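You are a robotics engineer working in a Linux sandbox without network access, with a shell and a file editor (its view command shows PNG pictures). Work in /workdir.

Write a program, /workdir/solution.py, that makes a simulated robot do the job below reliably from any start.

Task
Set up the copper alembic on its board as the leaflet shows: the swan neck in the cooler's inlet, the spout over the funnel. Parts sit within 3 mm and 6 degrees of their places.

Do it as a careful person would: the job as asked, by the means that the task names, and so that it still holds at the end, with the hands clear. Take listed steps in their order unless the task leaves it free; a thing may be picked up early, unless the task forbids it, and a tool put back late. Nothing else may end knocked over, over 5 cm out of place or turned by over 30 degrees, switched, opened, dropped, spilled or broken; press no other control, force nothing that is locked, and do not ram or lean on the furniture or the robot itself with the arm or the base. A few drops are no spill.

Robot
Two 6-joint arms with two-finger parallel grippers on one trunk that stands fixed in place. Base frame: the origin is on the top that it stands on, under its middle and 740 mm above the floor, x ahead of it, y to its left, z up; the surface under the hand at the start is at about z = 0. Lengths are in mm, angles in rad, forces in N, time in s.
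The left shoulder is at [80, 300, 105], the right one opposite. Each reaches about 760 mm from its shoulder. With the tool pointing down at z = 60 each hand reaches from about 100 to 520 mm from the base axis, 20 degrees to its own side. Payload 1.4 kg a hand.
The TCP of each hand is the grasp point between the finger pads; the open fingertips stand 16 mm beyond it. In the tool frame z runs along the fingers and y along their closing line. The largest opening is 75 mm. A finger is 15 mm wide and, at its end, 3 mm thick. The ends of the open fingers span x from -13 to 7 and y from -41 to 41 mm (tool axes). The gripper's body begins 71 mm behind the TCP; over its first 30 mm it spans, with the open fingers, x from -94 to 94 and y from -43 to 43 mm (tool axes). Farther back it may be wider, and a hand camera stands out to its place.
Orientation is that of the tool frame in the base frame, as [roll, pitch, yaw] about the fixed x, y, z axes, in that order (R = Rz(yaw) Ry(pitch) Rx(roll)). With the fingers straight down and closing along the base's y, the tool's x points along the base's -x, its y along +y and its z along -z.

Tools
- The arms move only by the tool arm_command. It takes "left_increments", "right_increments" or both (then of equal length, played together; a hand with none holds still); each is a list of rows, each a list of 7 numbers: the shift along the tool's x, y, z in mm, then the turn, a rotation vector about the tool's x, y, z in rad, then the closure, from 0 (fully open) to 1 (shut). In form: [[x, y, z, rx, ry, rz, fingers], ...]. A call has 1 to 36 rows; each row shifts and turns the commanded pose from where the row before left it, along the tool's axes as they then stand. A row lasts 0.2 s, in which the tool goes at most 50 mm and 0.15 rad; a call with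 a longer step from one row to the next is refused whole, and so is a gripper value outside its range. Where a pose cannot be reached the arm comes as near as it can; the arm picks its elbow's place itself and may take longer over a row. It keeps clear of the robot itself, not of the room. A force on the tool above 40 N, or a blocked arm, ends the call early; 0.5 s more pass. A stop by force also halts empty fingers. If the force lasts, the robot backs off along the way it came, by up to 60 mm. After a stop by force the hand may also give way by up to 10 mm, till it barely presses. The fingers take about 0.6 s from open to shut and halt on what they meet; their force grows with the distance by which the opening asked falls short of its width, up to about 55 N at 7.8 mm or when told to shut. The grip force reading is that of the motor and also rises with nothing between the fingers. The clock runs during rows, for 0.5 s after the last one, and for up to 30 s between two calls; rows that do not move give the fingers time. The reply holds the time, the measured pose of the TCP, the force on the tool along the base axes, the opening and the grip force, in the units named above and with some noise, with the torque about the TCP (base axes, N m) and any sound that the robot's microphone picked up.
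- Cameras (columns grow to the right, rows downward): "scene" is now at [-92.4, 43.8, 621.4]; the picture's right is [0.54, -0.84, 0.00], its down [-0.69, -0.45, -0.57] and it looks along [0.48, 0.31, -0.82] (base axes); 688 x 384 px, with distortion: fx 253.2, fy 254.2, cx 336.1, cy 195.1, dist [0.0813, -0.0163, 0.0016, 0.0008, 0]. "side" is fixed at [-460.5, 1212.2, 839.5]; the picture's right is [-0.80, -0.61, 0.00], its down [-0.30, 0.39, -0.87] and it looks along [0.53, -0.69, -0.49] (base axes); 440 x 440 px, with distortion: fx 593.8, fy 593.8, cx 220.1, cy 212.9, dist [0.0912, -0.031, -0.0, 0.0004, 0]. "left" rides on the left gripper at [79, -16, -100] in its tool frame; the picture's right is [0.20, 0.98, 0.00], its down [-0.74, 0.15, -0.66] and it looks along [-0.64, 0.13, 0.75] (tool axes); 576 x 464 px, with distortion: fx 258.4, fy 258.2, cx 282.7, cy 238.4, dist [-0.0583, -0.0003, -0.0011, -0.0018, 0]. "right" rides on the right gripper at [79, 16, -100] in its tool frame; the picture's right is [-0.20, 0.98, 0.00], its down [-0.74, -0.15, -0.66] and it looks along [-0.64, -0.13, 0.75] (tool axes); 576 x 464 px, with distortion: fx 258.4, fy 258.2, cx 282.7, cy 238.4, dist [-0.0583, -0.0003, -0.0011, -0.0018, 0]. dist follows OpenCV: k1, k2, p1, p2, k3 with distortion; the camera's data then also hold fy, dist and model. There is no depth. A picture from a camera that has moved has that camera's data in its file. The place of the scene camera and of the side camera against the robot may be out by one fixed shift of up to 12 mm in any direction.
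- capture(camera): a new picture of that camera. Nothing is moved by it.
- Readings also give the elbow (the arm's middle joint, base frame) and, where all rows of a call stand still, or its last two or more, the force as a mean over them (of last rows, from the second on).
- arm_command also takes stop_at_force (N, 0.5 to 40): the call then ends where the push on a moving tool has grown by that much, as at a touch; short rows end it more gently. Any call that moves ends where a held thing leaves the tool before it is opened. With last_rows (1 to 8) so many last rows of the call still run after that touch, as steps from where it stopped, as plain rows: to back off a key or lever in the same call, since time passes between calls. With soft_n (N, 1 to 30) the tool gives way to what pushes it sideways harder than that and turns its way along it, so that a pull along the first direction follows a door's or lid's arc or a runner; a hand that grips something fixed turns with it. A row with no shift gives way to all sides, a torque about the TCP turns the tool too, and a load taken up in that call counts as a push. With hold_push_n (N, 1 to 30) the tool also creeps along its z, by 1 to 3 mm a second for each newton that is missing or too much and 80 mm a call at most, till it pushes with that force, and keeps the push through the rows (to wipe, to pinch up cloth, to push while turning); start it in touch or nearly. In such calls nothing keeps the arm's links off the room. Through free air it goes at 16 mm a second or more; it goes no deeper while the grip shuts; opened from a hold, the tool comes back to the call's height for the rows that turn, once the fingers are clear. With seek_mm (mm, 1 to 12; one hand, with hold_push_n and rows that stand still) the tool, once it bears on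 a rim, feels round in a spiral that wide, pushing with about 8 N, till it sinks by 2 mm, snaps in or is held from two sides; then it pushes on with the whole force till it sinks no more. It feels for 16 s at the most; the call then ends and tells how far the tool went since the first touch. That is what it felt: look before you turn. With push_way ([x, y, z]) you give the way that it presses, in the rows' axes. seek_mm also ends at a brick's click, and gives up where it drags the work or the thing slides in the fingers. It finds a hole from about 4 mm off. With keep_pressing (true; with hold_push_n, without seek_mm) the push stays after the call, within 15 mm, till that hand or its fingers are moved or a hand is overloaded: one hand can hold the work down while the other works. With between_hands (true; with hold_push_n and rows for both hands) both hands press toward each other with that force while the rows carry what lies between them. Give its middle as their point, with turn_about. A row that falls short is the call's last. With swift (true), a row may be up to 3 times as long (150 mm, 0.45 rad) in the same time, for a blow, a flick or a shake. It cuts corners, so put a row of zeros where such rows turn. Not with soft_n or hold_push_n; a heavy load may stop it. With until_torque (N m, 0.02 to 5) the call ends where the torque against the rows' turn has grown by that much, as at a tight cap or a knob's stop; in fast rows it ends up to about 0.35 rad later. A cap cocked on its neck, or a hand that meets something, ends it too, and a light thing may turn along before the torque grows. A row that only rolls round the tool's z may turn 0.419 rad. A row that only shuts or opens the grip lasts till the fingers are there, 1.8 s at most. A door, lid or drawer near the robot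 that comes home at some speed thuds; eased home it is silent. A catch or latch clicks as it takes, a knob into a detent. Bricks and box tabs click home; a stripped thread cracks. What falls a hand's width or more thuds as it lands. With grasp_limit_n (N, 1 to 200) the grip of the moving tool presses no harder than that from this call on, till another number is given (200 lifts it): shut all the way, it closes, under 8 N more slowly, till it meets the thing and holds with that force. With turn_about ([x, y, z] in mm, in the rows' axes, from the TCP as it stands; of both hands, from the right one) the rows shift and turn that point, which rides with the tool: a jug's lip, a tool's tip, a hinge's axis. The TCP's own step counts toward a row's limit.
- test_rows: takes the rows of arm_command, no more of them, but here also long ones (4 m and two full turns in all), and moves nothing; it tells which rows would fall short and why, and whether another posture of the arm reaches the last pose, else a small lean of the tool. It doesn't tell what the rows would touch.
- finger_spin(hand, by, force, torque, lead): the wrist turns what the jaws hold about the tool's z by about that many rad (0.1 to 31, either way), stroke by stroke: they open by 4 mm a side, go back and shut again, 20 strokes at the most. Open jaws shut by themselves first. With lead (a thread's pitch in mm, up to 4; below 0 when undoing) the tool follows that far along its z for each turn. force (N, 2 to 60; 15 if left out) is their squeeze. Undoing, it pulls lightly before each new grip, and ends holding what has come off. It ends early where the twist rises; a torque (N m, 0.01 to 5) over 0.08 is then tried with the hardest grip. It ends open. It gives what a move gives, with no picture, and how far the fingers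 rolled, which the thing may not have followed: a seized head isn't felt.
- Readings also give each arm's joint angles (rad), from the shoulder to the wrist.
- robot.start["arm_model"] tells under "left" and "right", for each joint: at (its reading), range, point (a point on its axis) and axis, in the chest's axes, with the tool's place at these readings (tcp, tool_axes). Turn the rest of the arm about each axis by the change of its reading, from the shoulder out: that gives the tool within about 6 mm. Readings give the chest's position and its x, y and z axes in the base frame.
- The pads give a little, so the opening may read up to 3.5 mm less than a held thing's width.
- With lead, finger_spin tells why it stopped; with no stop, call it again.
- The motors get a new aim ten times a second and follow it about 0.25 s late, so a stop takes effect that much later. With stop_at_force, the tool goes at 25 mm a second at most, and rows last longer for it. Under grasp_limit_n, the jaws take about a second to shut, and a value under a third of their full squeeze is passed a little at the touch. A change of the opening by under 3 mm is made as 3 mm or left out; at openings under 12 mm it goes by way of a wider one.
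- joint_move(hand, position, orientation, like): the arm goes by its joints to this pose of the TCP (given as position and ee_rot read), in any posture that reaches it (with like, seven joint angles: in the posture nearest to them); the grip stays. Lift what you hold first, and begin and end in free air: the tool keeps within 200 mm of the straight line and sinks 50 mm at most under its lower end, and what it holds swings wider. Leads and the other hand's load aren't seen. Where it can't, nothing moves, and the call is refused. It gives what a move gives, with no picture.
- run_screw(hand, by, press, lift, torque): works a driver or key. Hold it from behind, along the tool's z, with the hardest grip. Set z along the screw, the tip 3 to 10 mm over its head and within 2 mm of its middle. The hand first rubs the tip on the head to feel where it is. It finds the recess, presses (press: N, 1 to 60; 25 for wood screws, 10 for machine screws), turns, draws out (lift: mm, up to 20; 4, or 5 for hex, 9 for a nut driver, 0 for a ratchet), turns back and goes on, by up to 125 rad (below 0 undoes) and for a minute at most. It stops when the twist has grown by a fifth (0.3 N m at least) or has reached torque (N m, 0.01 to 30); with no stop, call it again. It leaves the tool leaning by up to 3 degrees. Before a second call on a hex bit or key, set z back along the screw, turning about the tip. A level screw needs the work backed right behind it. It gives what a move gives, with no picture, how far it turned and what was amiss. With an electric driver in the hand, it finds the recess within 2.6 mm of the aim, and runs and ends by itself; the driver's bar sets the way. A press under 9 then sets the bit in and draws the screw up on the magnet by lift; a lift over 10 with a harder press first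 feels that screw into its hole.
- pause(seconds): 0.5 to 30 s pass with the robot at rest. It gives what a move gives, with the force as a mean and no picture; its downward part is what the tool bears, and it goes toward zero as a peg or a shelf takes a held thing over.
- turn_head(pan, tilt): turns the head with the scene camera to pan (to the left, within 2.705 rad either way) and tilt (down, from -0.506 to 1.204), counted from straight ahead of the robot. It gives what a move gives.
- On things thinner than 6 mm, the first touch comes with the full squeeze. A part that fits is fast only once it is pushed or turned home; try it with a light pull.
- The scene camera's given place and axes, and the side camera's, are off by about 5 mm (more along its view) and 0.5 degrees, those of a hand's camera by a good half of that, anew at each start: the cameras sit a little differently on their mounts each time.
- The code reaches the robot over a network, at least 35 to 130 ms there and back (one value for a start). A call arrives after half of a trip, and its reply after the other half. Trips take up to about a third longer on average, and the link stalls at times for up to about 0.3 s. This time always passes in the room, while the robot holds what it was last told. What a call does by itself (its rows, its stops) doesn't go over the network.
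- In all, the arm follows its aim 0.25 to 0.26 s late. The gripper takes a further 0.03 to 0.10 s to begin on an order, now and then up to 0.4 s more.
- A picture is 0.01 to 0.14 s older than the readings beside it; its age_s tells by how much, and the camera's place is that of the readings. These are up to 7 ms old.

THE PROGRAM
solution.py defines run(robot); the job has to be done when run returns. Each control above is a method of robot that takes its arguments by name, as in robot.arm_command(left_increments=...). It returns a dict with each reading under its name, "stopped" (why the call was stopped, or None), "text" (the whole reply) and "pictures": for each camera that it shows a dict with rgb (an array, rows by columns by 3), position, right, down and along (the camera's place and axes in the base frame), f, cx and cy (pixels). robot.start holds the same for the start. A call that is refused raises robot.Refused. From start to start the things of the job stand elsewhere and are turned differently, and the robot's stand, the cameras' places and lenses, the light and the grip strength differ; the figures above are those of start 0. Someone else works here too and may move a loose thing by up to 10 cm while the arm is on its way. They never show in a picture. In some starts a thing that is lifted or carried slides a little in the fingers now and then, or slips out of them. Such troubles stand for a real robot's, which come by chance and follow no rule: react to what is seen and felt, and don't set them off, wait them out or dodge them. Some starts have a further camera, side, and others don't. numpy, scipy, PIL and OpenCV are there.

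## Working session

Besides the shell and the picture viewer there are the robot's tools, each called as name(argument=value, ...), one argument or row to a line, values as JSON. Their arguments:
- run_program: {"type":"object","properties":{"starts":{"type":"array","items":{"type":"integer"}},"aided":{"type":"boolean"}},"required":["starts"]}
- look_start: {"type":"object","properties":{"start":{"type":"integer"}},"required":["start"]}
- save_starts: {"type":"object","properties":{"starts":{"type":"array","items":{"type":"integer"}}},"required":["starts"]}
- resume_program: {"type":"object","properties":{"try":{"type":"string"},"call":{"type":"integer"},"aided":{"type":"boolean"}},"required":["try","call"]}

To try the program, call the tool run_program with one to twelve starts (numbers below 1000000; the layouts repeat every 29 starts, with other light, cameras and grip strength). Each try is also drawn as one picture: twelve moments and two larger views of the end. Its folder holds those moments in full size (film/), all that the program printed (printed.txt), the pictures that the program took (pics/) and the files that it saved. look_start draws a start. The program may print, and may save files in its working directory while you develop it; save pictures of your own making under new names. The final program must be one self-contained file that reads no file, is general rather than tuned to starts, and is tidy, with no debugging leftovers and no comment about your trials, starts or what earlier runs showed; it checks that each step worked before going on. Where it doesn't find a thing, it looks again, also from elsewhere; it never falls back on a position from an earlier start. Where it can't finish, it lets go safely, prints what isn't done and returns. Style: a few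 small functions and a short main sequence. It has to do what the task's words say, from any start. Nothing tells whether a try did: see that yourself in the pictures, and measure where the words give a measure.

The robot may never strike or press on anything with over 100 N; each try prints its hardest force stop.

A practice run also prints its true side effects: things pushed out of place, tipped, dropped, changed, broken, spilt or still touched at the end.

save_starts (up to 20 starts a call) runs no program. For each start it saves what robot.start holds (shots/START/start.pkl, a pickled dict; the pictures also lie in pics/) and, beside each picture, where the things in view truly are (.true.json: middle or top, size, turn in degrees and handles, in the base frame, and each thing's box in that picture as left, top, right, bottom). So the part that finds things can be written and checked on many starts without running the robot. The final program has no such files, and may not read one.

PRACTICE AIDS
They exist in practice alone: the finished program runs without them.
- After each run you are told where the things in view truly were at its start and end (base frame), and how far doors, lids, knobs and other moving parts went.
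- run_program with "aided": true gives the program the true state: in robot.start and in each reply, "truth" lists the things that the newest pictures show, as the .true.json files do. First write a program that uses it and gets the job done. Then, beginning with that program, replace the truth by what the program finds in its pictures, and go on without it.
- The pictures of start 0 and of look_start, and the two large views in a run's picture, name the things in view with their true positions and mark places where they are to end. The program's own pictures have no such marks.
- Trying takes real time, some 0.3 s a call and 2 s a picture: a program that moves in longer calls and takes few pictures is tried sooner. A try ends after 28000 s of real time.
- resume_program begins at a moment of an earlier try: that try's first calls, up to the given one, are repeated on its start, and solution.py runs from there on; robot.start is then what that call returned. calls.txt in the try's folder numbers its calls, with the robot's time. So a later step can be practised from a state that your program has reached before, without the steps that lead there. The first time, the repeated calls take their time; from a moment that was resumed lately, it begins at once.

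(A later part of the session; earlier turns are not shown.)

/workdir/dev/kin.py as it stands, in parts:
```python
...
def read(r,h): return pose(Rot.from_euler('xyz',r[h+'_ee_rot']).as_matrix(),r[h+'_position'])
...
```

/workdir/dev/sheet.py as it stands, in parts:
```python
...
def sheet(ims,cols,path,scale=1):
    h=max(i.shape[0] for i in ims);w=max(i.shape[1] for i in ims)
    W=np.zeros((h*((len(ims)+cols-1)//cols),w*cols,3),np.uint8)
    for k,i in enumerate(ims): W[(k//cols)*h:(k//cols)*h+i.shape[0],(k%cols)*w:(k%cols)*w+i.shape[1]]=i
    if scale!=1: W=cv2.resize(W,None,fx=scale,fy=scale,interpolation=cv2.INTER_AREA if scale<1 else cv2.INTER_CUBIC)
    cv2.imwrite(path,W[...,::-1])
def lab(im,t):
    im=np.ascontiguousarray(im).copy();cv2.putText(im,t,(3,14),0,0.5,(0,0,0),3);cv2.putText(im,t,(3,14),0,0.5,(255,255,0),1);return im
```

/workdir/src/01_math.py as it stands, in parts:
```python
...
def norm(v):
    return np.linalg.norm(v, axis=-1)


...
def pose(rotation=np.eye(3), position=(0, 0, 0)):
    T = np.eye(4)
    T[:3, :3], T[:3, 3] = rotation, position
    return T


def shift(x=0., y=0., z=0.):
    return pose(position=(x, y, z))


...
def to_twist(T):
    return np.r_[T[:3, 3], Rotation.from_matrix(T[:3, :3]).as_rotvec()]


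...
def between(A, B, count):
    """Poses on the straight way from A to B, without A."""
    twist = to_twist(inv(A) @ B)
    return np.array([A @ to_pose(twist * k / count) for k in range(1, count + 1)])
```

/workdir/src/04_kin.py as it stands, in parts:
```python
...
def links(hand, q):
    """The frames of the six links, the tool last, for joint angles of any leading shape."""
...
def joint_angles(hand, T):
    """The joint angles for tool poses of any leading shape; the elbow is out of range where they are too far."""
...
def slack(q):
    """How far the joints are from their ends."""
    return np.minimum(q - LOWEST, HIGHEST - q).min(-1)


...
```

```bash
cd /workdir; cat dev/ex.py dev/sheet.py dev/rect.py dev/geo.py dev/replay.py solution.py; ls runs/007_start0 runs/007_start0/pics | head -80; rm -f dev/calib1.pkl dev/calib2.pkl; df -h . | tail -1
```

```text
from kin import *
import pickle
from PIL import Image
def mount(start,h):
    c=start['pictures'][h]
    return inv(read(start,h))@pose(np.c_[c['right'],c['down'],c['along']],c['position'])
def view_pose(h,M,point,dist,az,tilt,v=-0.35,roll=0.):
    R=toolR(az,tilt,roll)
    d=np.array([0,v,1.]);d/=np.linalg.norm(d)
    cam=np.array(point)-dist*(R@M[:3,:3]@d)
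    return pose(R,cam-R@M[:3,3])
def jm(robot,h,T):
    q=ik(h,T)
    if q is None: print('no ik',T[:3,3]); return None
    try: return robot.joint_move(hand=h,position=T[:3,3].tolist(),orientation=rpy(T[:3,:3]),like=np.insert(q,2,0).tolist())
    except robot.Refused as e: print('refused',e,T[:3,3]); return None
def rows_between(A,B,grip,step=30,turn=0.1):
    D=inv(A)@B; w=Rot.from_matrix(D[:3,:3]).as_rotvec()
    n=int(max(1,np.ceil(np.linalg.norm(D[:3,3])/step),np.ceil(np.linalg.norm(w)/turn)))
    P=[A@pose(Rot.from_rotvec(w*i/n).as_matrix(),D[:3,3]*i/n) for i in range(n+1)]
    return rows_of(P,grip)
def rows_of(P,grip):
    out=[]
    for a,b in zip(P,P[1:]):
        D=inv(a)@b; out.append([*map(float,D[:3,3]),*map(float,Rot.from_matrix(D[:3,:3]).as_rotvec()),grip])
    return out
class X:
    def __init__(s,robot): s.robot=robot; s.r=robot.start; s.M={h:mount(robot.start,h) for h in SIDE}; s.log=[]; s.grip={'left':0.,'right':0.}
    def rows(s,h,rows,**k):
        for i in range(0,len(rows),36):
            s.r=s.robot.arm_command(**{h+'_increments':rows[i:i+36]},**k)
            if s.r['stopped']: print('stopped',s.r['stopped']); break
        return s.r
    def lin(s,h,T,**k): return s.rows(h,rows_between(read(s.r,h),T,s.grip[h],k.pop('step',30)),**k)
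    def jnt(s,h,*Ts):
        qs=[joints(s.r,h)]+[ik(h,T) for T in Ts]
        if any(q is None for q in qs): print('no ik',h,Ts[-1][:3,3].round()); return None
        P=[fk(h,qs[0])]
        for a,b in zip(qs,qs[1:]):
            n=int(np.ceil(max(np.abs(b-a).max()/0.06,np.abs((b-a)[1:4].sum())/0.06,1)))
            P+=[fk(h,a+(b-a)*i/n) for i in range(1,n+1)]
        return s.rows(h,rows_of(P,s.grip[h]))
    def cap(s,cam,tag=''):
        c=s.robot.capture(camera=cam); c={**s.r,**c}
        s.log.append((tag,cam,{k:v for k,v in c.items() if k!='text'})); return c['pictures'][cam]
    def save(s): pickle.dump((s.robot.start,s.log),open('log.pkl','wb'))
def az_to(h,p): return np.arctan2(p[1]-300*SIDE[h],p[0]-60)
def high(h,az): return pose(toolR(az,np.radians(35)),(60+330*np.cos(az),300*SIDE[h]+330*np.sin(az),270))
import pickle,sys,numpy as np,cv2
def sheet(ims,cols,path,scale=1):
    h=max(i.shape[0] for i in ims);w=max(i.shape[1] for i in ims)
    W=np.zeros((h*((len(ims)+cols-1)//cols),w*cols,3),np.uint8)
    for k,i in enumerate(ims): W[(k//cols)*h:(k//cols)*h+i.shape[0],(k%cols)*w:(k%cols)*w+i.shape[1]]=i
    if scale!=1: W=cv2.resize(W,None,fx=scale,fy=scale,interpolation=cv2.INTER_AREA if scale<1 else cv2.INTER_CUBIC)
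    cv2.imwrite(path,W[...,::-1])
def lab(im,t):
    im=np.ascontiguousarray(im).copy();cv2.putText(im,t,(3,14),0,0.5,(0,0,0),3);cv2.putText(im,t,(3,14),0,0.5,(255,255,0),1);return im
import sys;sys.path.insert(0,'/workdir/dev')
from sheet import *; from kin import *
def proj(c,P,T=None):
    R=np.c_[c['right'],c['down'],c['along']] if T is None else T[:3,:3]
    p=c['position'] if T is None else T[:3,3]
    X=(P-p)@R; x=X[...,0]/X[...,2]; y=X[...,1]/X[...,2]; r=x*x+y*y; k1,k2,p1,p2,k3=c['dist']; g=1+k1*r+k2*r*r
    return np.stack([c['f']*(x*g+2*p1*x*y+p2*(r+2*x*x))+c['cx'],c['fy']*(y*g+p1*(r+2*y*y)+2*p2*x*y)+c['cy']],-1)
def tpose(t): return pose(rot('z',np.radians(t['yaw'])),(*t['centre'][:2],0))
from vis import *
from scipy.spatial import cKDTree
def alledges(shapes,eye,step): return np.vstack([np.c_[e,np.full(len(e),i)] for i,e in enumerate(sh.edges(eye,step) for sh in shapes)])
def geofit(make,p0,sp,views,mask=None,iters=4,sg=(1.5,1.,.7,.6,.6,.6),verbose=True):
    """views: dicts with pic,T,T0,C,(others)"""
    p0=np.array(p0,float);p=p0.copy();sp=np.array(sp,float);free=np.where(sp>0)[0]
    for it in range(iters):
        s=sg[min(it,len(sg)-1)];sh=make(p);pert=[make(p+.2*np.eye(len(p))[j]) for j in free]
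        Hs=np.diag(1/sp[free]**2);gs=Hs@(p0-p)[free];st=[];rms=[]
        for v in views:
            pic,T=v['pic'],v['T'];E=outline(pic,sh,T,v.get('others',()))
            if mask is not None: E=E[mask(v,linearise(pic,E,T)[0],E)]
            if len(E)<15: continue
            uv,n,J=linearise(pic,E,T);A=np.einsum('ni,nij->nj',n,J)
            at,stg,g=pic.crossings(uv,n,max(3,int(3*s)));y,w=associate(at,stg,np.zeros(len(E)),s);w=w*E[:,11]
            G=np.zeros((len(E),len(free)));eye=inv(T)[:3,3]
            key=lambda e:np.c_[e[:,:3],e[:,10]*100,e[:,12]*100]
            def disp(shapes):
                F=alledges(shapes,eye,.5);d,i=cKDTree(key(F)).query(key(E))
                t=F[i,3:6];P=F[i,:3]+t*((E[:,:3]-F[i,:3])*t).sum(1)[:,None]
                return ((pic.project(apply(T,P))-uv)*n).sum(1),d<2
            d0,ok0=disp(sh)
            for k,s2 in enumerate(pert):
                d,ok=disp(s2);G[:,k]=np.where(ok&ok0,np.clip((d-d0)/.2,-8,8),0)
            W=w/.5**2;Ci=np.linalg.inv(v['C']);x0=log6(T@inv(v['T0']))
            Haa=A.T@(A*W[:,None])+Ci;Hag=A.T@(G*W[:,None]);ga=A.T@(W*y)-Ci@x0
            K=np.linalg.solve(Haa,Hag);Hs=Hs+G.T@(G*W[:,None])-Hag.T@K;gs=gs+G.T@(W*y)-K.T@ga
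            st.append((v,np.linalg.solve(Haa,ga),K));rms.append(np.sqrt((w*y*y).sum()/w.sum()));v['E']=E;v['y']=y;v['w']=w;v['H']=Haa
        dp=np.linalg.solve(Hs,gs);p[free]+=dp
        for v,d,K in st: v['T']=exp6(d-K@dp)@v['T']
        if verbose: print(it,'rms %.2f'%np.mean(rms),p.round(2).tolist())
    return p,np.sqrt(np.diag(np.linalg.inv(Hs)))
from est import *; from calib1 import notfinger,board; from rect import tpose; from sheet import *
np.set_printoptions(suppress=True,linewidth=200,precision=2)
BOARD=board([-70,20,26,42,4.2,75,20,12.3,75,-37,21,23])
def calibrate(path,verbose=False):
    st,log=pickle.load(open(path,'rb'));fit=Fit();fit.lag=100
    tools={h:Tool(fit,h) for h in SIDE}
    cams={h:Place(fit,tools[h],inv(read(st,h))@Picture(st['pictures'][h]).T,[3,3,3,.005,.005,.005]) for h in SIDE}
    last=None;out=[]
    for tag,cam,c in log:
        if cam=='scene': out.append(None);continue
        pic=Picture(c['pictures'][cam]);q={h:ik(h,read(c,h),-1) for h in SIDE};t=[t for t in c['truth'] if t['name']=='still board'][0]
        if t['centre']!=last: B=Place(fit,None,tpose(t),[.3,.3,.01,1e-4,1e-4,.005]);last=t['centre']
        shot=dict(cam=cams[cam],q=q,seen=[]);fit.shots.append(shot);fit.solve()
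        T0,J=relative(cams[cam],B,q)
        if np.linalg.norm(T0[:3,3])<480 and T0[2,3]>60:
            qual,T,H,E=track(pic,BOARD,T0,J@fit.C@J.T,mask=lambda uv:notfinger(pic,uv))
            d=log6(T@inv(T0))
            if verbose: print(tag,cam,'%.2f'%qual,len(E),(T-T0)[:3,3],np.degrees(d[3:]))
            if qual>.45 and len(E)>100: shot['seen'].append((B,T,floor_info(H,T)));fit.solve(2)
        out.append(shot)
    fit.shots.append(dict(seen=[]));fit.solve(2)
    return st,log,fit,tools,cams,out
if __name__=='__main__':
    st,log,fit,tools,cams,out=calibrate('/workdir/runs/009_start17/log.pkl',True)
    for h in SIDE: print(cams[h].local()[:3,3],np.sqrt(np.diag(fit.C))[cams[h].i[:3]])
    ims=[]
    def rect(pic,Tct,y,xr,zr,k):
        X,Z=np.meshgrid(np.arange(*xr,1/k),np.arange(*zr,1/k));uv=pic.project(apply(Tct,np.stack([X,0*X+y,Z],-1)))
        im=(255*(np.clip(pic.sample(pic.img,uv),0,255)/255)**.6).astype('u1')
        for x in range(xr[0],xr[1],10):
            for z in range(zr[0],zr[1],10): cv2.circle(im,(int((x-xr[0])*k),int((z-zr[0])*k)),1 if x%50 or z%50 else 2,(255,0,0) if x or z else (0,255,0),-1)
        return im
    for i,h,y in ((13,'left',37.5),(30,'right',-37.5)):
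        ims.append(rect(Picture(log[i][2]['pictures'][h]),inv(cams[h].local()),y,(-100,30),(-90,30),4))
    for i,(tag,cam,c) in enumerate(log):
        if tag=='hand' and cam=='right' and i in (35,41):
            q=out[i]['q'];T=inv(cams['right'].chain(q)[0])@tools['left'].chain(q)[0];print(i,inv(T)[:3,3])
            ims.append(rect(Picture(c['pictures'][cam]),T,0,(-140,120),(-210,30),2))
    sheet(ims,2,'/tmp/a.png')
import sys; sys.path.insert(0,'/workdir/dev')
from ex import *
def up(h): return fk(h,np.array([0,-0.7,1.3,0.9,np.pi/2,0]))
def run(robot):
    x=X(robot)
    rng=np.random.default_rng(1)
    for h in SIDE: x.jnt(h,high(h,0),up(h))
    x.r=robot.turn_head(pan=0,tilt=0.9); x.cap('scene','survey')
    for h in SIDE:
        n=0
        for k in range(20000):
            b=np.array([t for t in x.r['truth'] if t['name']=='still board'][0]['centre'])
            pt=b+np.r_[rng.uniform(-50,50,2),10]
            a=az_to(h,pt)+rng.uniform(-1.3,1.3)
            T=view_pose(h,x.M[h],pt,rng.uniform(180,300),a,rng.uniform(-0.2,1.0),rng.uniform(-0.6,-0.3),rng.uniform(-0.3,0.3))
            q=ik(h,T,0.06)
            if q is None or T[2,3]<165 or T[0,3]>470 or T[0,3]<150 or (T@x.M[h])[2,3]<165 or q[1]<-0.5: continue
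            q0=joints(x.r,h)
            P=[fk(h,q0+(q-q0)*u) for u in np.linspace(0,1,20)]
            if min(min(p[2,3],(p@x.M[h])[2,3]) for p in P)<155 or max(p[0,3] for p in P)>490 or min(p[0,3] for p in P)<120: continue
            x.jnt(h,T); x.rows(h,[[0]*7]); x.cap(h,'board'); n+=1
            if n>=12: break
        x.jnt(h,high(h,-.9*SIDE[h]),pose(toolR(-.9*SIDE[h],-0.05),(200,120*SIDE[h],150)))
        for g in (0,.33,.66,1,0):
            x.grip[h]=g; x.rows(h,[[0]*6+[g]]*2); x.cap(h,'fingers')
        x.jnt(h,high(h,0),up(h))
    x.jnt('right',pose(toolR(1.1,1.2),(200,-40,330)))
    for T in (pose(toolR(-0.4,1.0),(430,100,300)),pose(toolR(-0.4,1.0,1.5),(430,100,300)),pose(toolR(-0.4,1.0,-1.5),(430,100,300)),pose(toolR(-0.3,.4),(350,130,230))):
        x.jnt('left',T); x.cap('right','hand'); x.cap('scene','hand')
    x.jnt('right',pose(toolR(1.1,.6),(230,-80,300)));x.cap('right','hand')
    x.save()
runs/007_start0:
calls.txt
film
film.png
log.pkl
pics
printed.txt
solution.py

runs/007_start0/pics:
000_left.json
000_left.png
000_right.json
000_right.png
000_scene.json
000_scene.png
000_side.json
000_side.png
005_left.json
005_left.png
009_left.json
009_left.png
013_left.json
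013_left.png
018_left.json
018_left.png
022_left.json
022_left.png
026_left.json
026_left.png
030_left.json
030_left.png
034_left.json
034_left.png
038_left.json
038_left.png
042_left.json
042_left.png
046_left.json
046_left.png
049_left.json
049_left.png
054_left.json
054_left.png
058_left.json
058_left.png
062_left.json
062_left.png
066_left.json
066_left.png
070_left.json
070_left.png
074_right.json
074_right.png
077_right.json
077_right.png
081_right.json
081_right.png
085_right.json
085_right.png
089_right.json
089_right.png
093_right.json
093_right.png
096_right.json
096_right.png
100_right.json
100_right.png
104_right.json
104_right.png
107_right.json
107_right.png
111_right.json
111_right.png
114_right.json
114_right.png
118_right.json
118_right.png
121_right.json
121_right.png
/dev/vda        252G  1.9G   80G   3% /
```

View /workdir/start0/pics/000_scene.png

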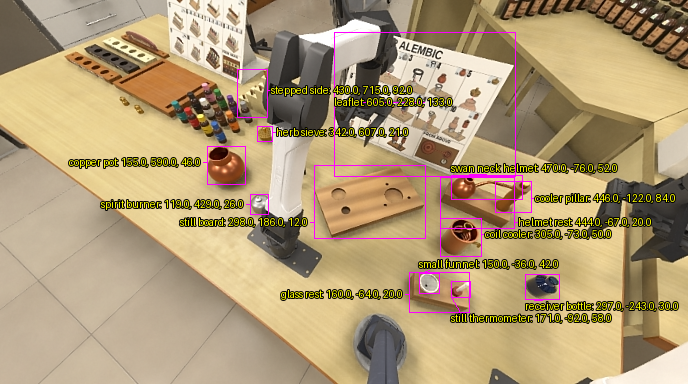

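```bash
cd /workdir; cat > /tmp/a.py <<'E'
import sys;sys.path.insert(0,'/workdir/dev')
from sheet import *
st,log=pickle.load(open('runs/007_start0/log.pkl','rb'))
print([(i,t,c) for i,(t,c,r) in enumerate(log)])
ims=[lab(r['pictures'][c]['rgb'][::-1,::-1][180:464,90:490],f'{i} {t}') for i,(t,c,r) in enumerate(log)]
sheet(ims[:16],4,'/tmp/a.png');sheet(ims[16:],4,'/tmp/b.png')
E
python /tmp/a.py; cat runs/007_start0/solution.py
```

```text
[(0, 'still board 0', 'left'), (1, 'still board 15', 'left'), (2, 'still board 35', 'left'), (3, 'herb column 35', 'left'), (4, 'herb column 55', 'left'), (5, 'herb sieve 15', 'left'), (6, 'herb sieve 35', 'left'), (7, 'burner tripod 0', 'left'), (8, 'burner tripod 15', 'left'), (9, 'burner tripod 35', 'left'), (10, 'copper pot 0', 'left'), (11, 'copper pot 15', 'left'), (12, 'copper pot 35', 'left'), (13, 'copper pot 55', 'left'), (14, 'spirit burner 0', 'left'), (15, 'spirit burner 15', 'left'), (16, 'spirit burner 35', 'left'), (17, 'receiver bottle 0', 'right'), (18, 'receiver bottle 15', 'right'), (19, 'receiver bottle 35', 'right'), (20, 'receiver bottle 55', 'right'), (21, 'cooler pillar 35', 'right'), (22, 'cooler pillar 55', 'right'), (23, 'swan neck helmet 35', 'right'), (24, 'swan neck helmet 55', 'right'), (25, 'coil cooler 15', 'right'), (26, 'coil cooler 35', 'right'), (27, 'coil cooler 55', 'right'), (28, 'small funnel 0', 'right'), (29, 'small funnel 15', 'right'), (30, 'small funnel 35', 'right'), (31, 'still thermometer 0', 'right'), (32, 'still thermometer 15', 'right'), (33, 'still thermometer 35', 'right'), (34, 'still thermometer 55', 'right'), (35, 'hand', 'right'), (36, 'hand', 'left'), (37, 'hand', 'scene')]
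import sys; sys.path.insert(0,'/workdir/dev')
from ex import *
def run(robot):
    x=X(robot)
    tr={t['name']:t for t in robot.start['truth']}
    for h in SIDE: x.jnt(h,high(h,0))
    for h,names in (('left',['still board','herb column','herb sieve','burner tripod','copper pot','spirit burner']),('right',['receiver bottle','cooler pillar','swan neck helmet','coil cooler','small funnel','still thermometer'])):
        for n in names:
            t=tr[n];p=np.array(t['centre']);a=az_to(h,p)
            top=np.r_[p[:2],t['foot_top_z'][1]]
            for tilt,dist,pt,v in ((0,150,top,-0.5),(15,150,top,-0.4),(35,160,(p+top)/2,-0.3),(55,165,top,-0.3)):
                T=view_pose(h,x.M[h],pt,dist,a,np.radians(tilt),v)
                if ik(h,T,0.03) is None or (tilt>40 and (top[2]<55 or n=='burner tripod' or n=='small funnel')): continue
                x.jnt(h,high(h,a),T); x.cap(h,f'{n} {tilt}')
                x.jnt(h,high(h,a))
    x.jnt('left',pose(toolR(-0.7,np.radians(60)),(330,70,300)))
    x.jnt('right',pose(toolR(1.0,np.radians(45)),(180,-90,340)))
    x.cap('right','hand');x.cap('left','hand')
    robot.turn_head(pan=0,tilt=0.7); x.cap('scene','hand')
    x.save()
```

View /tmp/a.png

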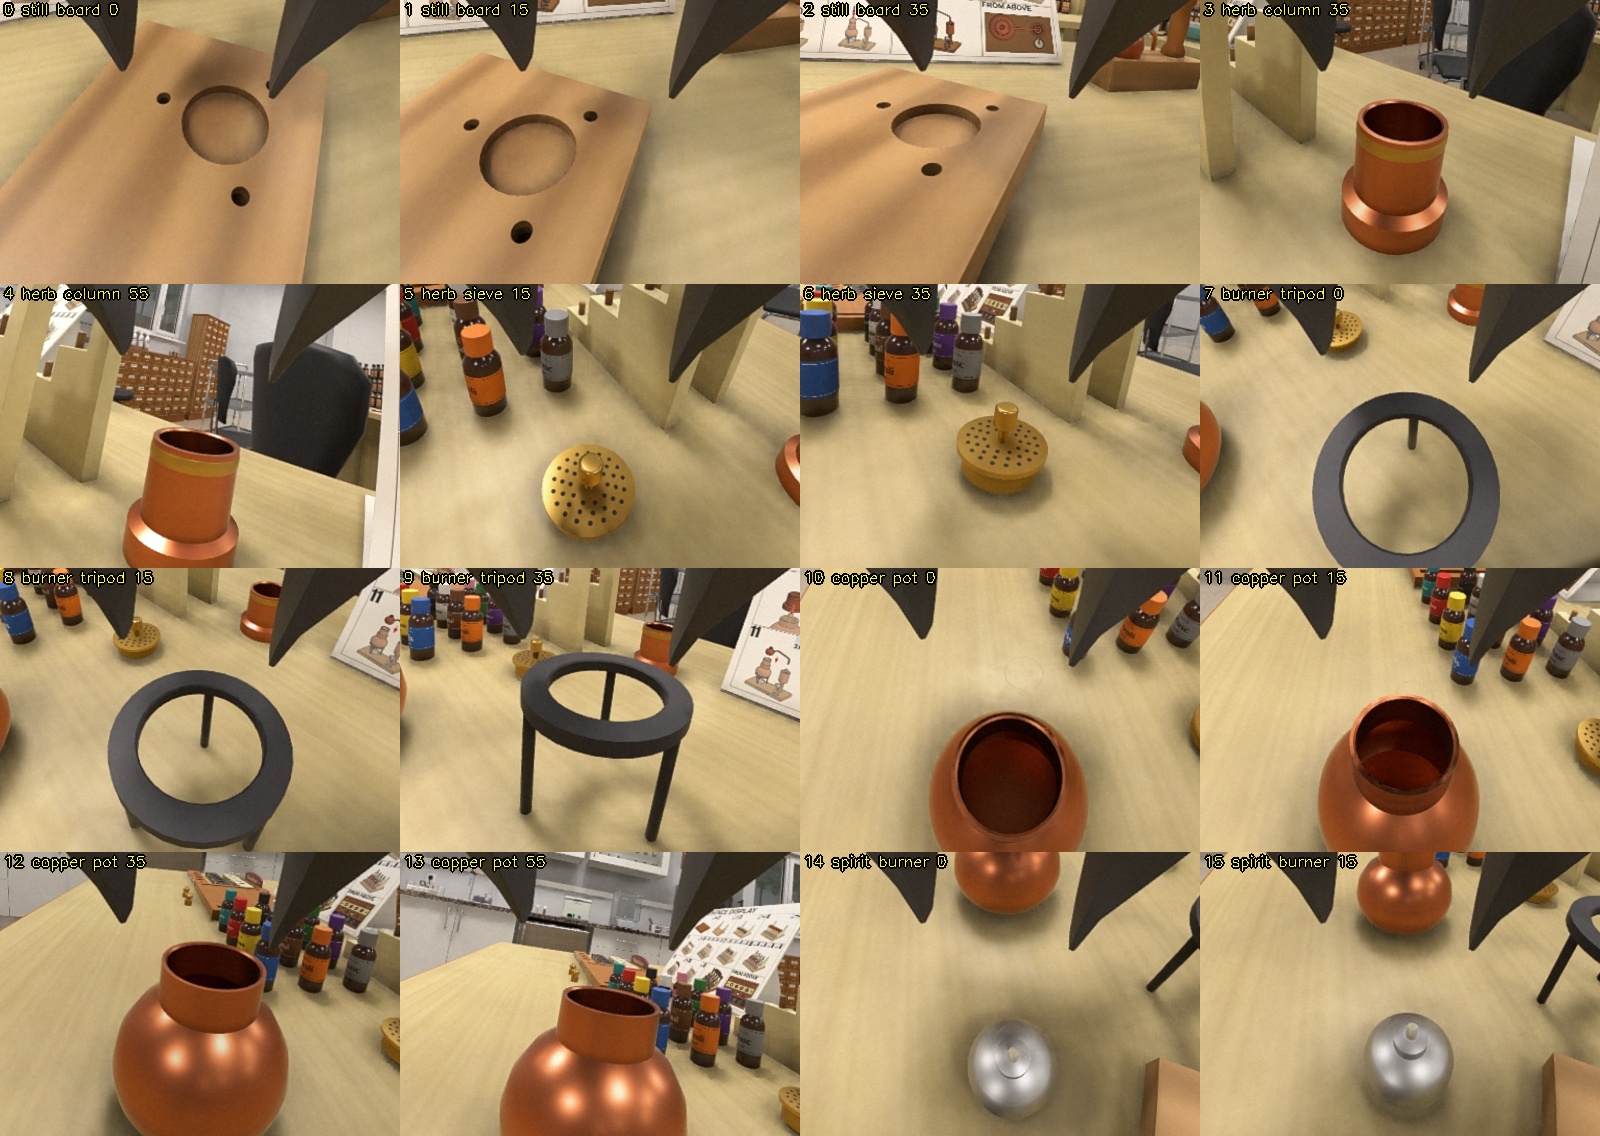

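View /tmp/b.png

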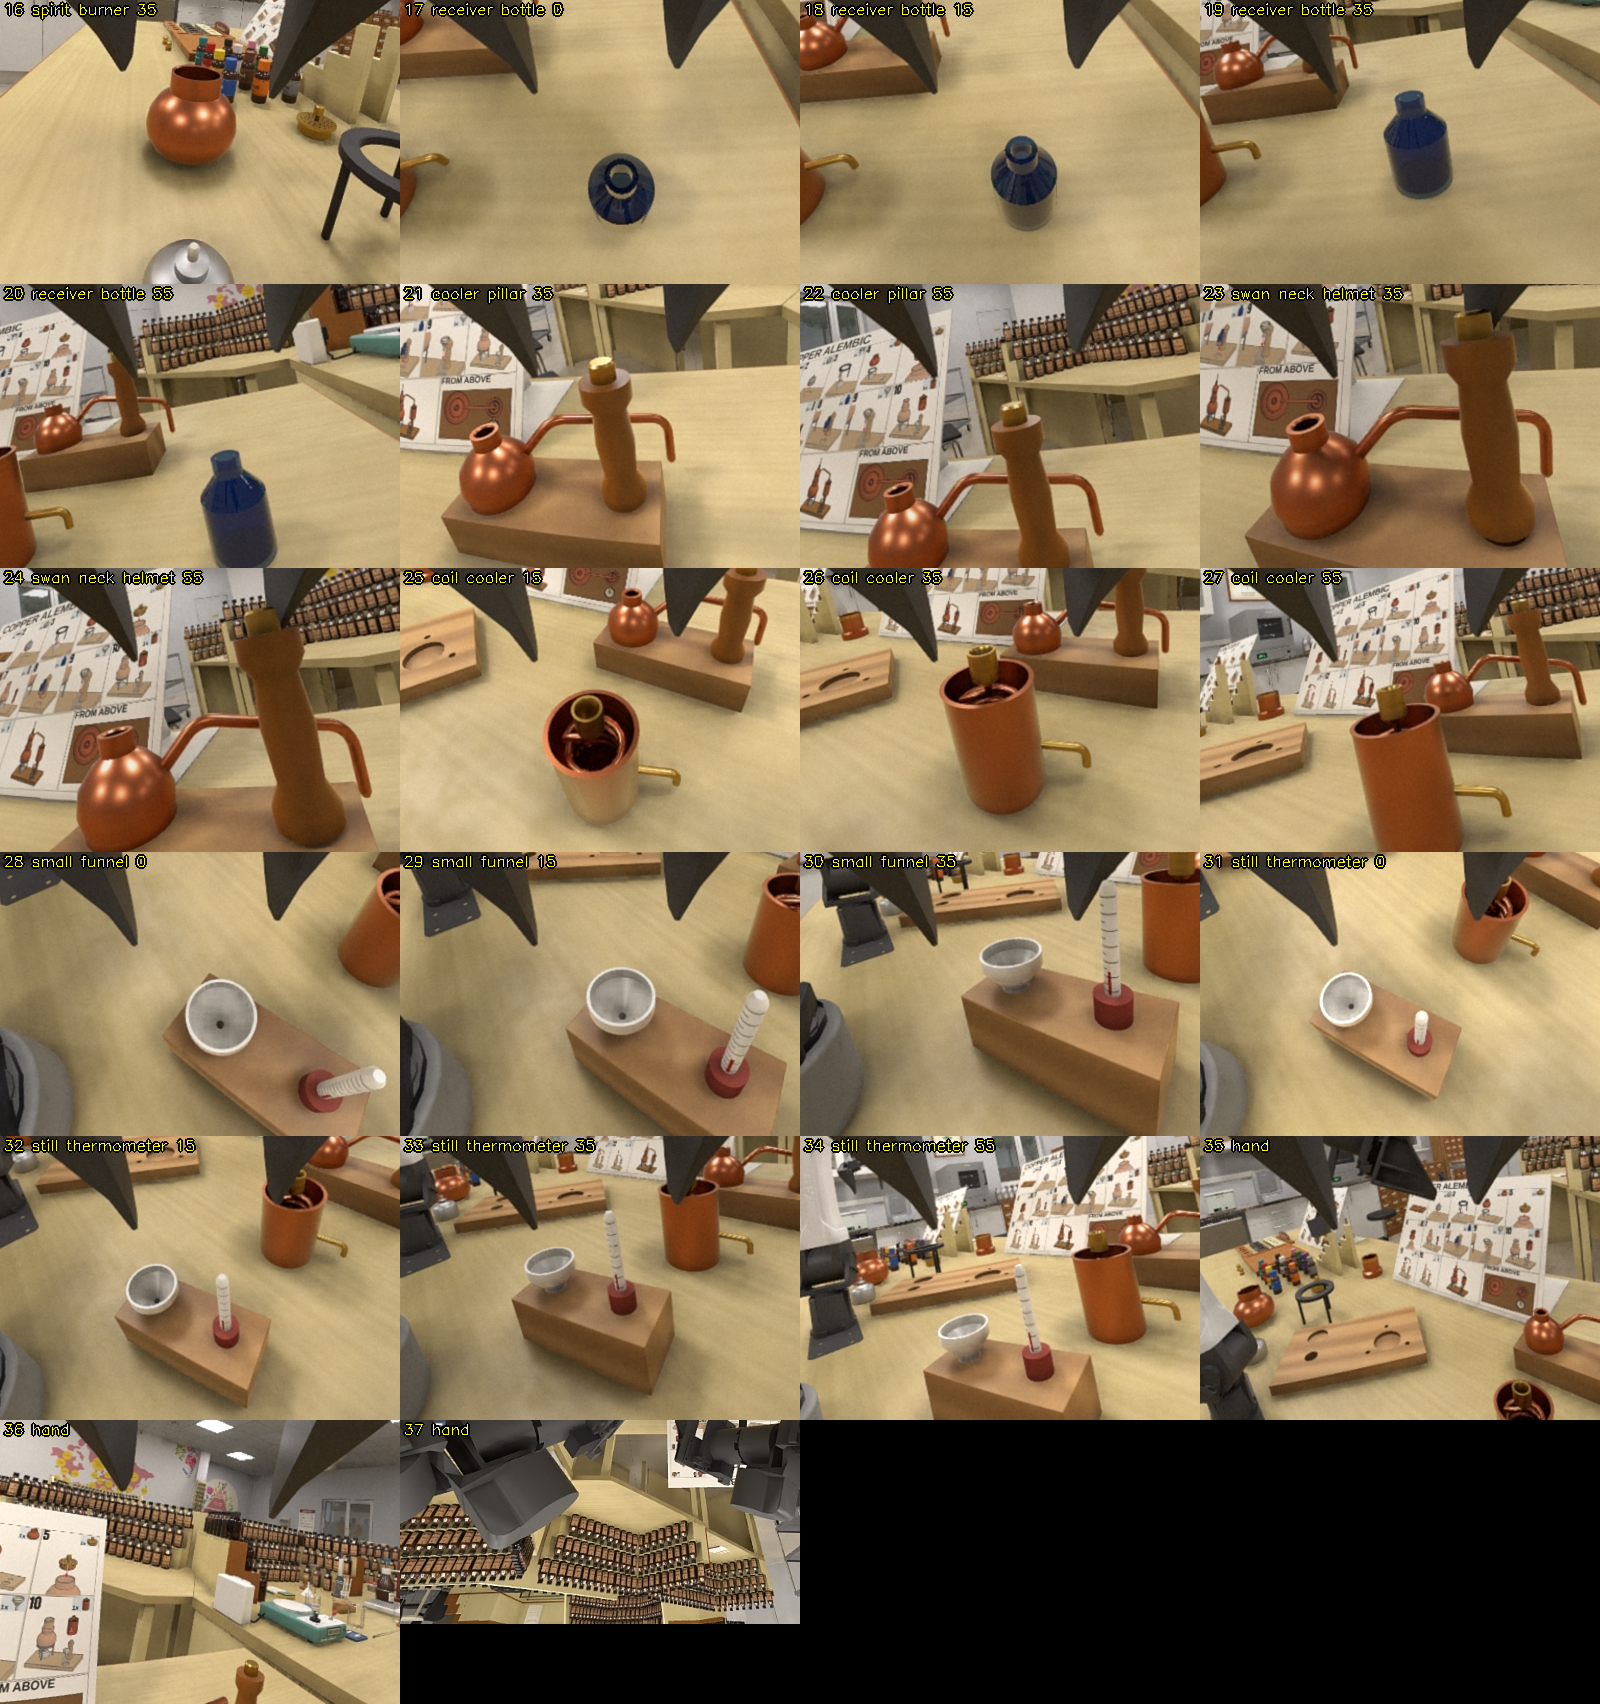

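```bash
cd /workdir; cat > /tmp/a.py <<'E'
import pickle,numpy as np
tr=pickle.load(open('truth.pkl','rb'))
for n,d in tr.items(): print(n,len(d),list(d.values())[0])
names=['still board','spirit burner','burner tripod','copper pot','herb sieve','herb column','cooler pillar','receiver bottle','small funnel','coil cooler','swan neck helmet','still thermometer','helmet rest','glass rest','leaflet']
print(names)
for s in range(29):
    print(s,' '.join(('%d,%d'%tuple(tr[n][s]['centre'][:2])+(',%d'%tr[n][s]['yaw'] if n in('still board','coil cooler','swan neck helmet','helmet rest','glass rest') else '') if s in tr[n] else '-') for n in names))
E
python /tmp/a.py; cat runs/007_start0/printed.txt | tail -30
```

```text
still board 29 {'name': 'still board', 'centre': [298.0, 186.0, 12.0], 'size': [270.0, 150.0, 23.0], 'yaw': 143.0, 'tilt': 0, 'foot_top_z': [0.0, 23.0], 'box': [-49, -40, 307, 186]}
spirit burner 29 {'name': 'spirit burner', 'centre': [119.0, 429.0, 26.0], 'size': [50.0, 50.0, 52.0], 'yaw': -21.0, 'tilt': 0, 'foot_top_z': [0.0, 52.0]}
burner tripod 29 {'name': 'burner tripod', 'centre': [276.0, 440.0, 40.0], 'size': [94.0, 94.0, 80.0], 'yaw': 126.0, 'tilt': 0, 'foot_top_z': [0.0, 80.0], 'box': [469, -27, 604, 128]}
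copper pot 29 {'name': 'copper pot', 'centre': [155.0, 590.0, 46.0], 'size': [102.0, 102.0, 92.0], 'yaw': 11.0, 'tilt': 0, 'foot_top_z': [0.0, 92.0]}
herb sieve 29 {'name': 'herb sieve', 'centre': [342.0, 607.0, 21.0], 'size': [55.0, 55.0, 42.0], 'yaw': 42.0, 'tilt': 0, 'foot_top_z': [0.0, 42.0], 'box': [583, 140, 609, 192]}
herb column 29 {'name': 'herb column', 'centre': [494.0, 528.0, 31.0], 'size': [65.0, 65.0, 62.0], 'yaw': -95.0, 'tilt': 0, 'foot_top_z': [0.0, 62.0], 'box': [425, 235, 507, 312]}
cooler pillar 29 {'name': 'cooler pillar', 'centre': [446.0, -122.0, 84.0], 'size': [32.0, 32.0, 116.0], 'yaw': -88.0, 'tilt': 0, 'foot_top_z': [26.0, 142.0]}
receiver bottle 29 {'name': 'receiver bottle', 'centre': [297.0, -243.0, 30.0], 'size': [40.0, 40.0, 60.0], 'yaw': 92.0, 'tilt': 0, 'foot_top_z': [0.0, 60.0]}
small funnel 29 {'name': 'small funnel', 'centre': [150.0, -36.0, 42.0], 'size': [38.0, 36.0, 44.0], 'yaw': -69.0, 'tilt': 0, 'foot_top_z': [20.0, 64.0]}
coil cooler 29 {'name': 'coil cooler', 'centre': [305.0, -73.0, 50.0], 'size': [58.0, 90.0, 100.0], 'yaw': 23.0, 'tilt': 0, 'foot_top_z': [0.0, 100.0]}
swan neck helmet 29 {'name': 'swan neck helmet', 'centre': [470.0, -76.0, 52.0], 'size': [178.0, 58.0, 79.0], 'yaw': -63.0, 'tilt': 0, 'foot_top_z': [13.0, 92.0]}
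still thermometer 29 {'name': 'still thermometer', 'centre': [171.0, -92.0, 58.0], 'size': [18.0, 18.0, 100.0], 'yaw': -69.0, 'tilt': 0, 'foot_top_z': [8.0, 108.0]}
leaflet 11 {'name': 'leaflet', 'centre': [605.0, 228.0, 133.0], 'size': [420.0, 193.0, 265.0], 'yaw': -88.0, 'tilt': 0, 'foot_top_z': [0.0, 265.0], 'box': [-50, 202, 395, 511]}
helmet rest 17 {'name': 'helmet rest', 'centre': [444.0, -67.0, 20.0], 'size': [160.0, 66.0, 40.0], 'yaw': -88.0, 'tilt': 0, 'foot_top_z': [0.0, 40.0], 'box': [-49, 124, -20, 186]}
glass rest 13 {'name': 'glass rest', 'centre': [160.0, -64.0, 20.0], 'size': [110.0, 50.0, 40.0], 'yaw': -69.0, 'tilt': 0, 'foot_top_z': [0.0, 40.0]}
stepped side 21 {'name': 'stepped side', 'centre': [430.0, 715.0, 92.0], 'size': [16.0, 186.0, 184.0], 'yaw': 180.0, 'tilt': 0, 'foot_top_z': [0.0, 184.0], 'box': [545, 223, 610, 299]}
essence phial 14 {'name': 'essence phial', 'centre': [307.0, 775.0, 38.0], 'size': [28.0, 28.0, 76.0], 'yaw': -90.0, 'tilt': 0, 'foot_top_z': [0.0, 76.0], 'box': [411, 269, 428, 300]}
['still board', 'spirit burner', 'burner tripod', 'copper pot', 'herb sieve', 'herb column', 'cooler pillar', 'receiver bottle', 'small funnel', 'coil cooler', 'swan neck helmet', 'still thermometer', 'helmet rest', 'glass rest', 'leaflet']
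0 298,186,143 119,429 276,440 155,590 342,607 494,528 446,-122 297,-243 150,-36 305,-73,23 470,-76,-63 171,-92 444,-67,-88 160,-64,-69 605,228
1 214,87,89 205,308 325,335 167,438 328,504 429,301 350,-200 351,17 195,-116 439,-356,-63 592,-168,-18 182,-174 377,-152,-119 188,-145,-103 589,120
2 239,234,-102 259,486 399,470 135,593 173,433 528,502 438,-130 385,172 136,-3 289,-185,-147 464,-85,-66 122,-61 - - -
3 309,-115,-92 141,-157 286,153 152,188 424,148 607,135 380,-465 132,-16 254,-303 268,-464,175 533,-490,-80 261,-363 398,-413,-109 258,-333,-83 -
4 391,-235,90 135,110 280,-21 256,191 412,72 389,-21 397,-522 164,-306 249,-460 225,-154,-148 367,-660,-144 259,-520 - - -
5 329,95,-90 155,112 252,312 127,495 338,440 453,435 387,-216 370,-297 140,-95 147,2,-177 227,-317,-114 146,-155 406,-165,-110 - 614,90
6 345,-196,-120 95,-81 290,46 145,104 348,165 547,89 429,-550 198,-449 311,-422 206,-549,-86 455,-505,-66 336,-476 - - -
7 345,93,92 205,392 360,303 330,471 493,455 200,288 416,-220 142,-25 142,-129 270,-265,-110 443,-175,-66 162,-185 417,-165,-91 152,-157,-70 591,122
8 263,-337,0 81,-124 360,-29 114,118 329,102 308,-184 467,-643 329,-509 219,-532 321,-683,-162 486,-594,-58 231,-590 - - -
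9 354,194,86 201,341 303,434 151,498 301,539 517,488 427,-121 171,140 135,24 265,-165,-142 399,-275,-92 157,-32 419,-67,-82 146,-4,-69 594,178
10 350,-229,-98 161,-244 259,36 118,-70 205,185 467,108 383,-578 145,-406 245,-422 129,-570,12 410,-533,-66 228,-479 - - -
11 265,-223,-172 49,-131 287,-27 207,162 348,145 414,-74 429,-491 318,-453 172,-370 353,-600,29 595,-484,-7 195,-426 - - -
12 346,-327,-95 428,-72 147,-130 152,67 313,59 477,18 390,-719 243,-560 108,-486 294,-717,-8 419,-676,-70 138,-538 - - -
13 259,207,97 405,349 289,440 93,545 497,528 354,630 373,-99 266,-4 137,14 184,-154,-79 467,-266,-77 167,-38 369,-44,-85 152,-12,-60 591,158
14 391,61,92 172,77 336,296 230,431 533,369 196,281 441,-288 444,-362 147,-133 305,-266,-51 549,-206,-6 145,-193 436,-234,-86 - -
15 293,-206,-5 48,-88 247,23 174,164 486,120 380,54 314,-480 76,-440 201,-366 121,-615,-52 492,-656,-38 204,-426 - - -
16 341,-289,-97 587,55 293,-56 169,37 366,91 409,-70 368,-611 113,-481 225,-531 140,-712,14 515,-602,14 205,-587 - - -
17 381,44,-87 148,53 195,204 229,356 409,294 539,267 386,-349 401,-422 191,-244 283,-316,1 530,-381,-81 201,-303 379,-294,-82 - -
18 307,222,-100 342,607 356,489 164,582 193,441 527,504 394,-111 138,136 142,-11 211,-240,4 582,-59,20 133,-70 398,-56,-95 137,-41,-98 567,230
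19 373,-78,93 121,117 354,133 270,255 252,109 498,220 412,-409 299,-526 315,-326 185,-90,141 440,-365,-69 281,-376 415,-354,-94 298,-351,-124 -
20 302,200,-105 134,426 301,469 189,624 310,606 451,550 436,-131 133,34 269,-13 27,115,-56 368,-280,-57 292,-68 438,-76,-92 281,-40,-67 595,281
21 317,-300,10 59,-134 306,-119 150,49 332,47 438,-61 434,-647 55,-497 224,-528 344,-549,12 460,-603,-66 246,-584 - - -
22 339,93,-92 184,257 321,371 88,487 255,493 582,448 410,-203 117,106 181,-51 329,-318,-91 494,-298,-87 196,-109 404,-149,-84 188,-80,-75 -
23 333,196,-94 527,569 315,443 102,472 248,573 354,562 402,-112 183,114 180,0 288,-216,-28 496,-211,-14 143,-47 406,-57,-94 161,-23,-129 559,254
24 279,-319,9 86,-117 265,-128 261,96 458,-1 435,-102 404,-684 250,-472 155,-506 168,-675,141 407,-603,-180 138,-564 - - -
25 356,-393,-83 193,-418 71,-134 245,-22 451,-106 334,-181 439,-704 186,-226 317,-612 84,-627,-80 464,-659,-66 344,-665 - - -
26 339,-20,-93 196,-100 293,252 220,403 159,169 426,353 408,-319 141,-32 284,-207 273,-364,101 593,-299,-3 295,-266 408,-264,-90 289,-236,-80 -
27 292,189,-40 124,391 343,420 50,547 164,638 528,549 377,-163 69,-133 230,-7 284,-168,-179 540,-145,-75 225,-66 375,-108,-88 228,-37,-95 558,203
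28 322,115,-99 165,248 392,327 201,503 342,520 476,465 435,-232 467,199 108,-69 307,-139,-113 166,112,87 123,-127 425,-178,-79 - 612,116
```

```bash
cd /workdir; cat > dev/build.py <<'E'
"""python dev/build.py [extra.py]: joins src/*.py into dev/sol.py; solution.py = that (+ extra dev file)."""
import sys,glob
text='\n\n'.join(open(f).read().rstrip('\n')+'\n' for f in sorted(glob.glob('/workdir/src/[0-9]*.py')))
open('/workdir/dev/sol.py','w').write(text)
if len(sys.argv)>1 and sys.argv[1]!='-':
    open('/workdir/solution.py','w').write(text+''.join('\n\n'+open(f).read() for f in sys.argv[1:] if f!='final'))
E
python dev/build.py; cat > solution.py <<'E'
import sys,pickle; sys.path.insert(0,'/workdir/dev')
from sol import *
def run(robot):
    out=[]
    for h,p,az,tilt in (('right',(330,-250,150),.3,.2),('right',(420,-200,300),-.5,.8),('left',(250,300,200),.6,.5)):
        T=shift(*p)@aim(az,tilt);q0=joint_angles(h,T);print(q0,slack(q0))
        r=robot.joint_move(hand=h,position=list(p),orientation=Rotation.from_matrix(T[:3,:3]).as_euler('xyz').tolist(),like=np.insert(q0,2,0).tolist())
        print(r['text'])
        log=[];cmd=T
        def meas(r): return joint_angles(h,pose(Rotation.from_euler('xyz',r[h+'_ee_rot']).as_matrix(),r[h+'_position']))
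        log.append((q0,meas(r),r[h+'_joint angles'],r[h+'_wrist_force'],r['clock']))
        for s in np.r_[0,0,np.arange(1,16),np.arange(14,-16,-1),np.arange(-14,1),0,0,40,40,0,0,-40,-40,0,0]:
            q=q0+s*np.array([.001,.001,-.001,.003,.003,.003]);N=links(h,q)[5]
            t=to_twist(inv(cmd)@N);n=3 if norm(t[3:])>.1 else 1
            P=[cmd,*between(cmd,N,n)]
            r=robot.arm_command(**{h+'_increments':[[*map(float,to_twist(inv(a)@b)),0] for a,b in zip(P,P[1:])]});cmd=N
            log.append((q,meas(r),r[h+'_joint angles'],r[h+'_wrist_force'],r['clock']))
        out.append(log)
    print(r['text'])
    pickle.dump(out,open('fr.pkl','wb'))
E
```

```text
(no output)
```

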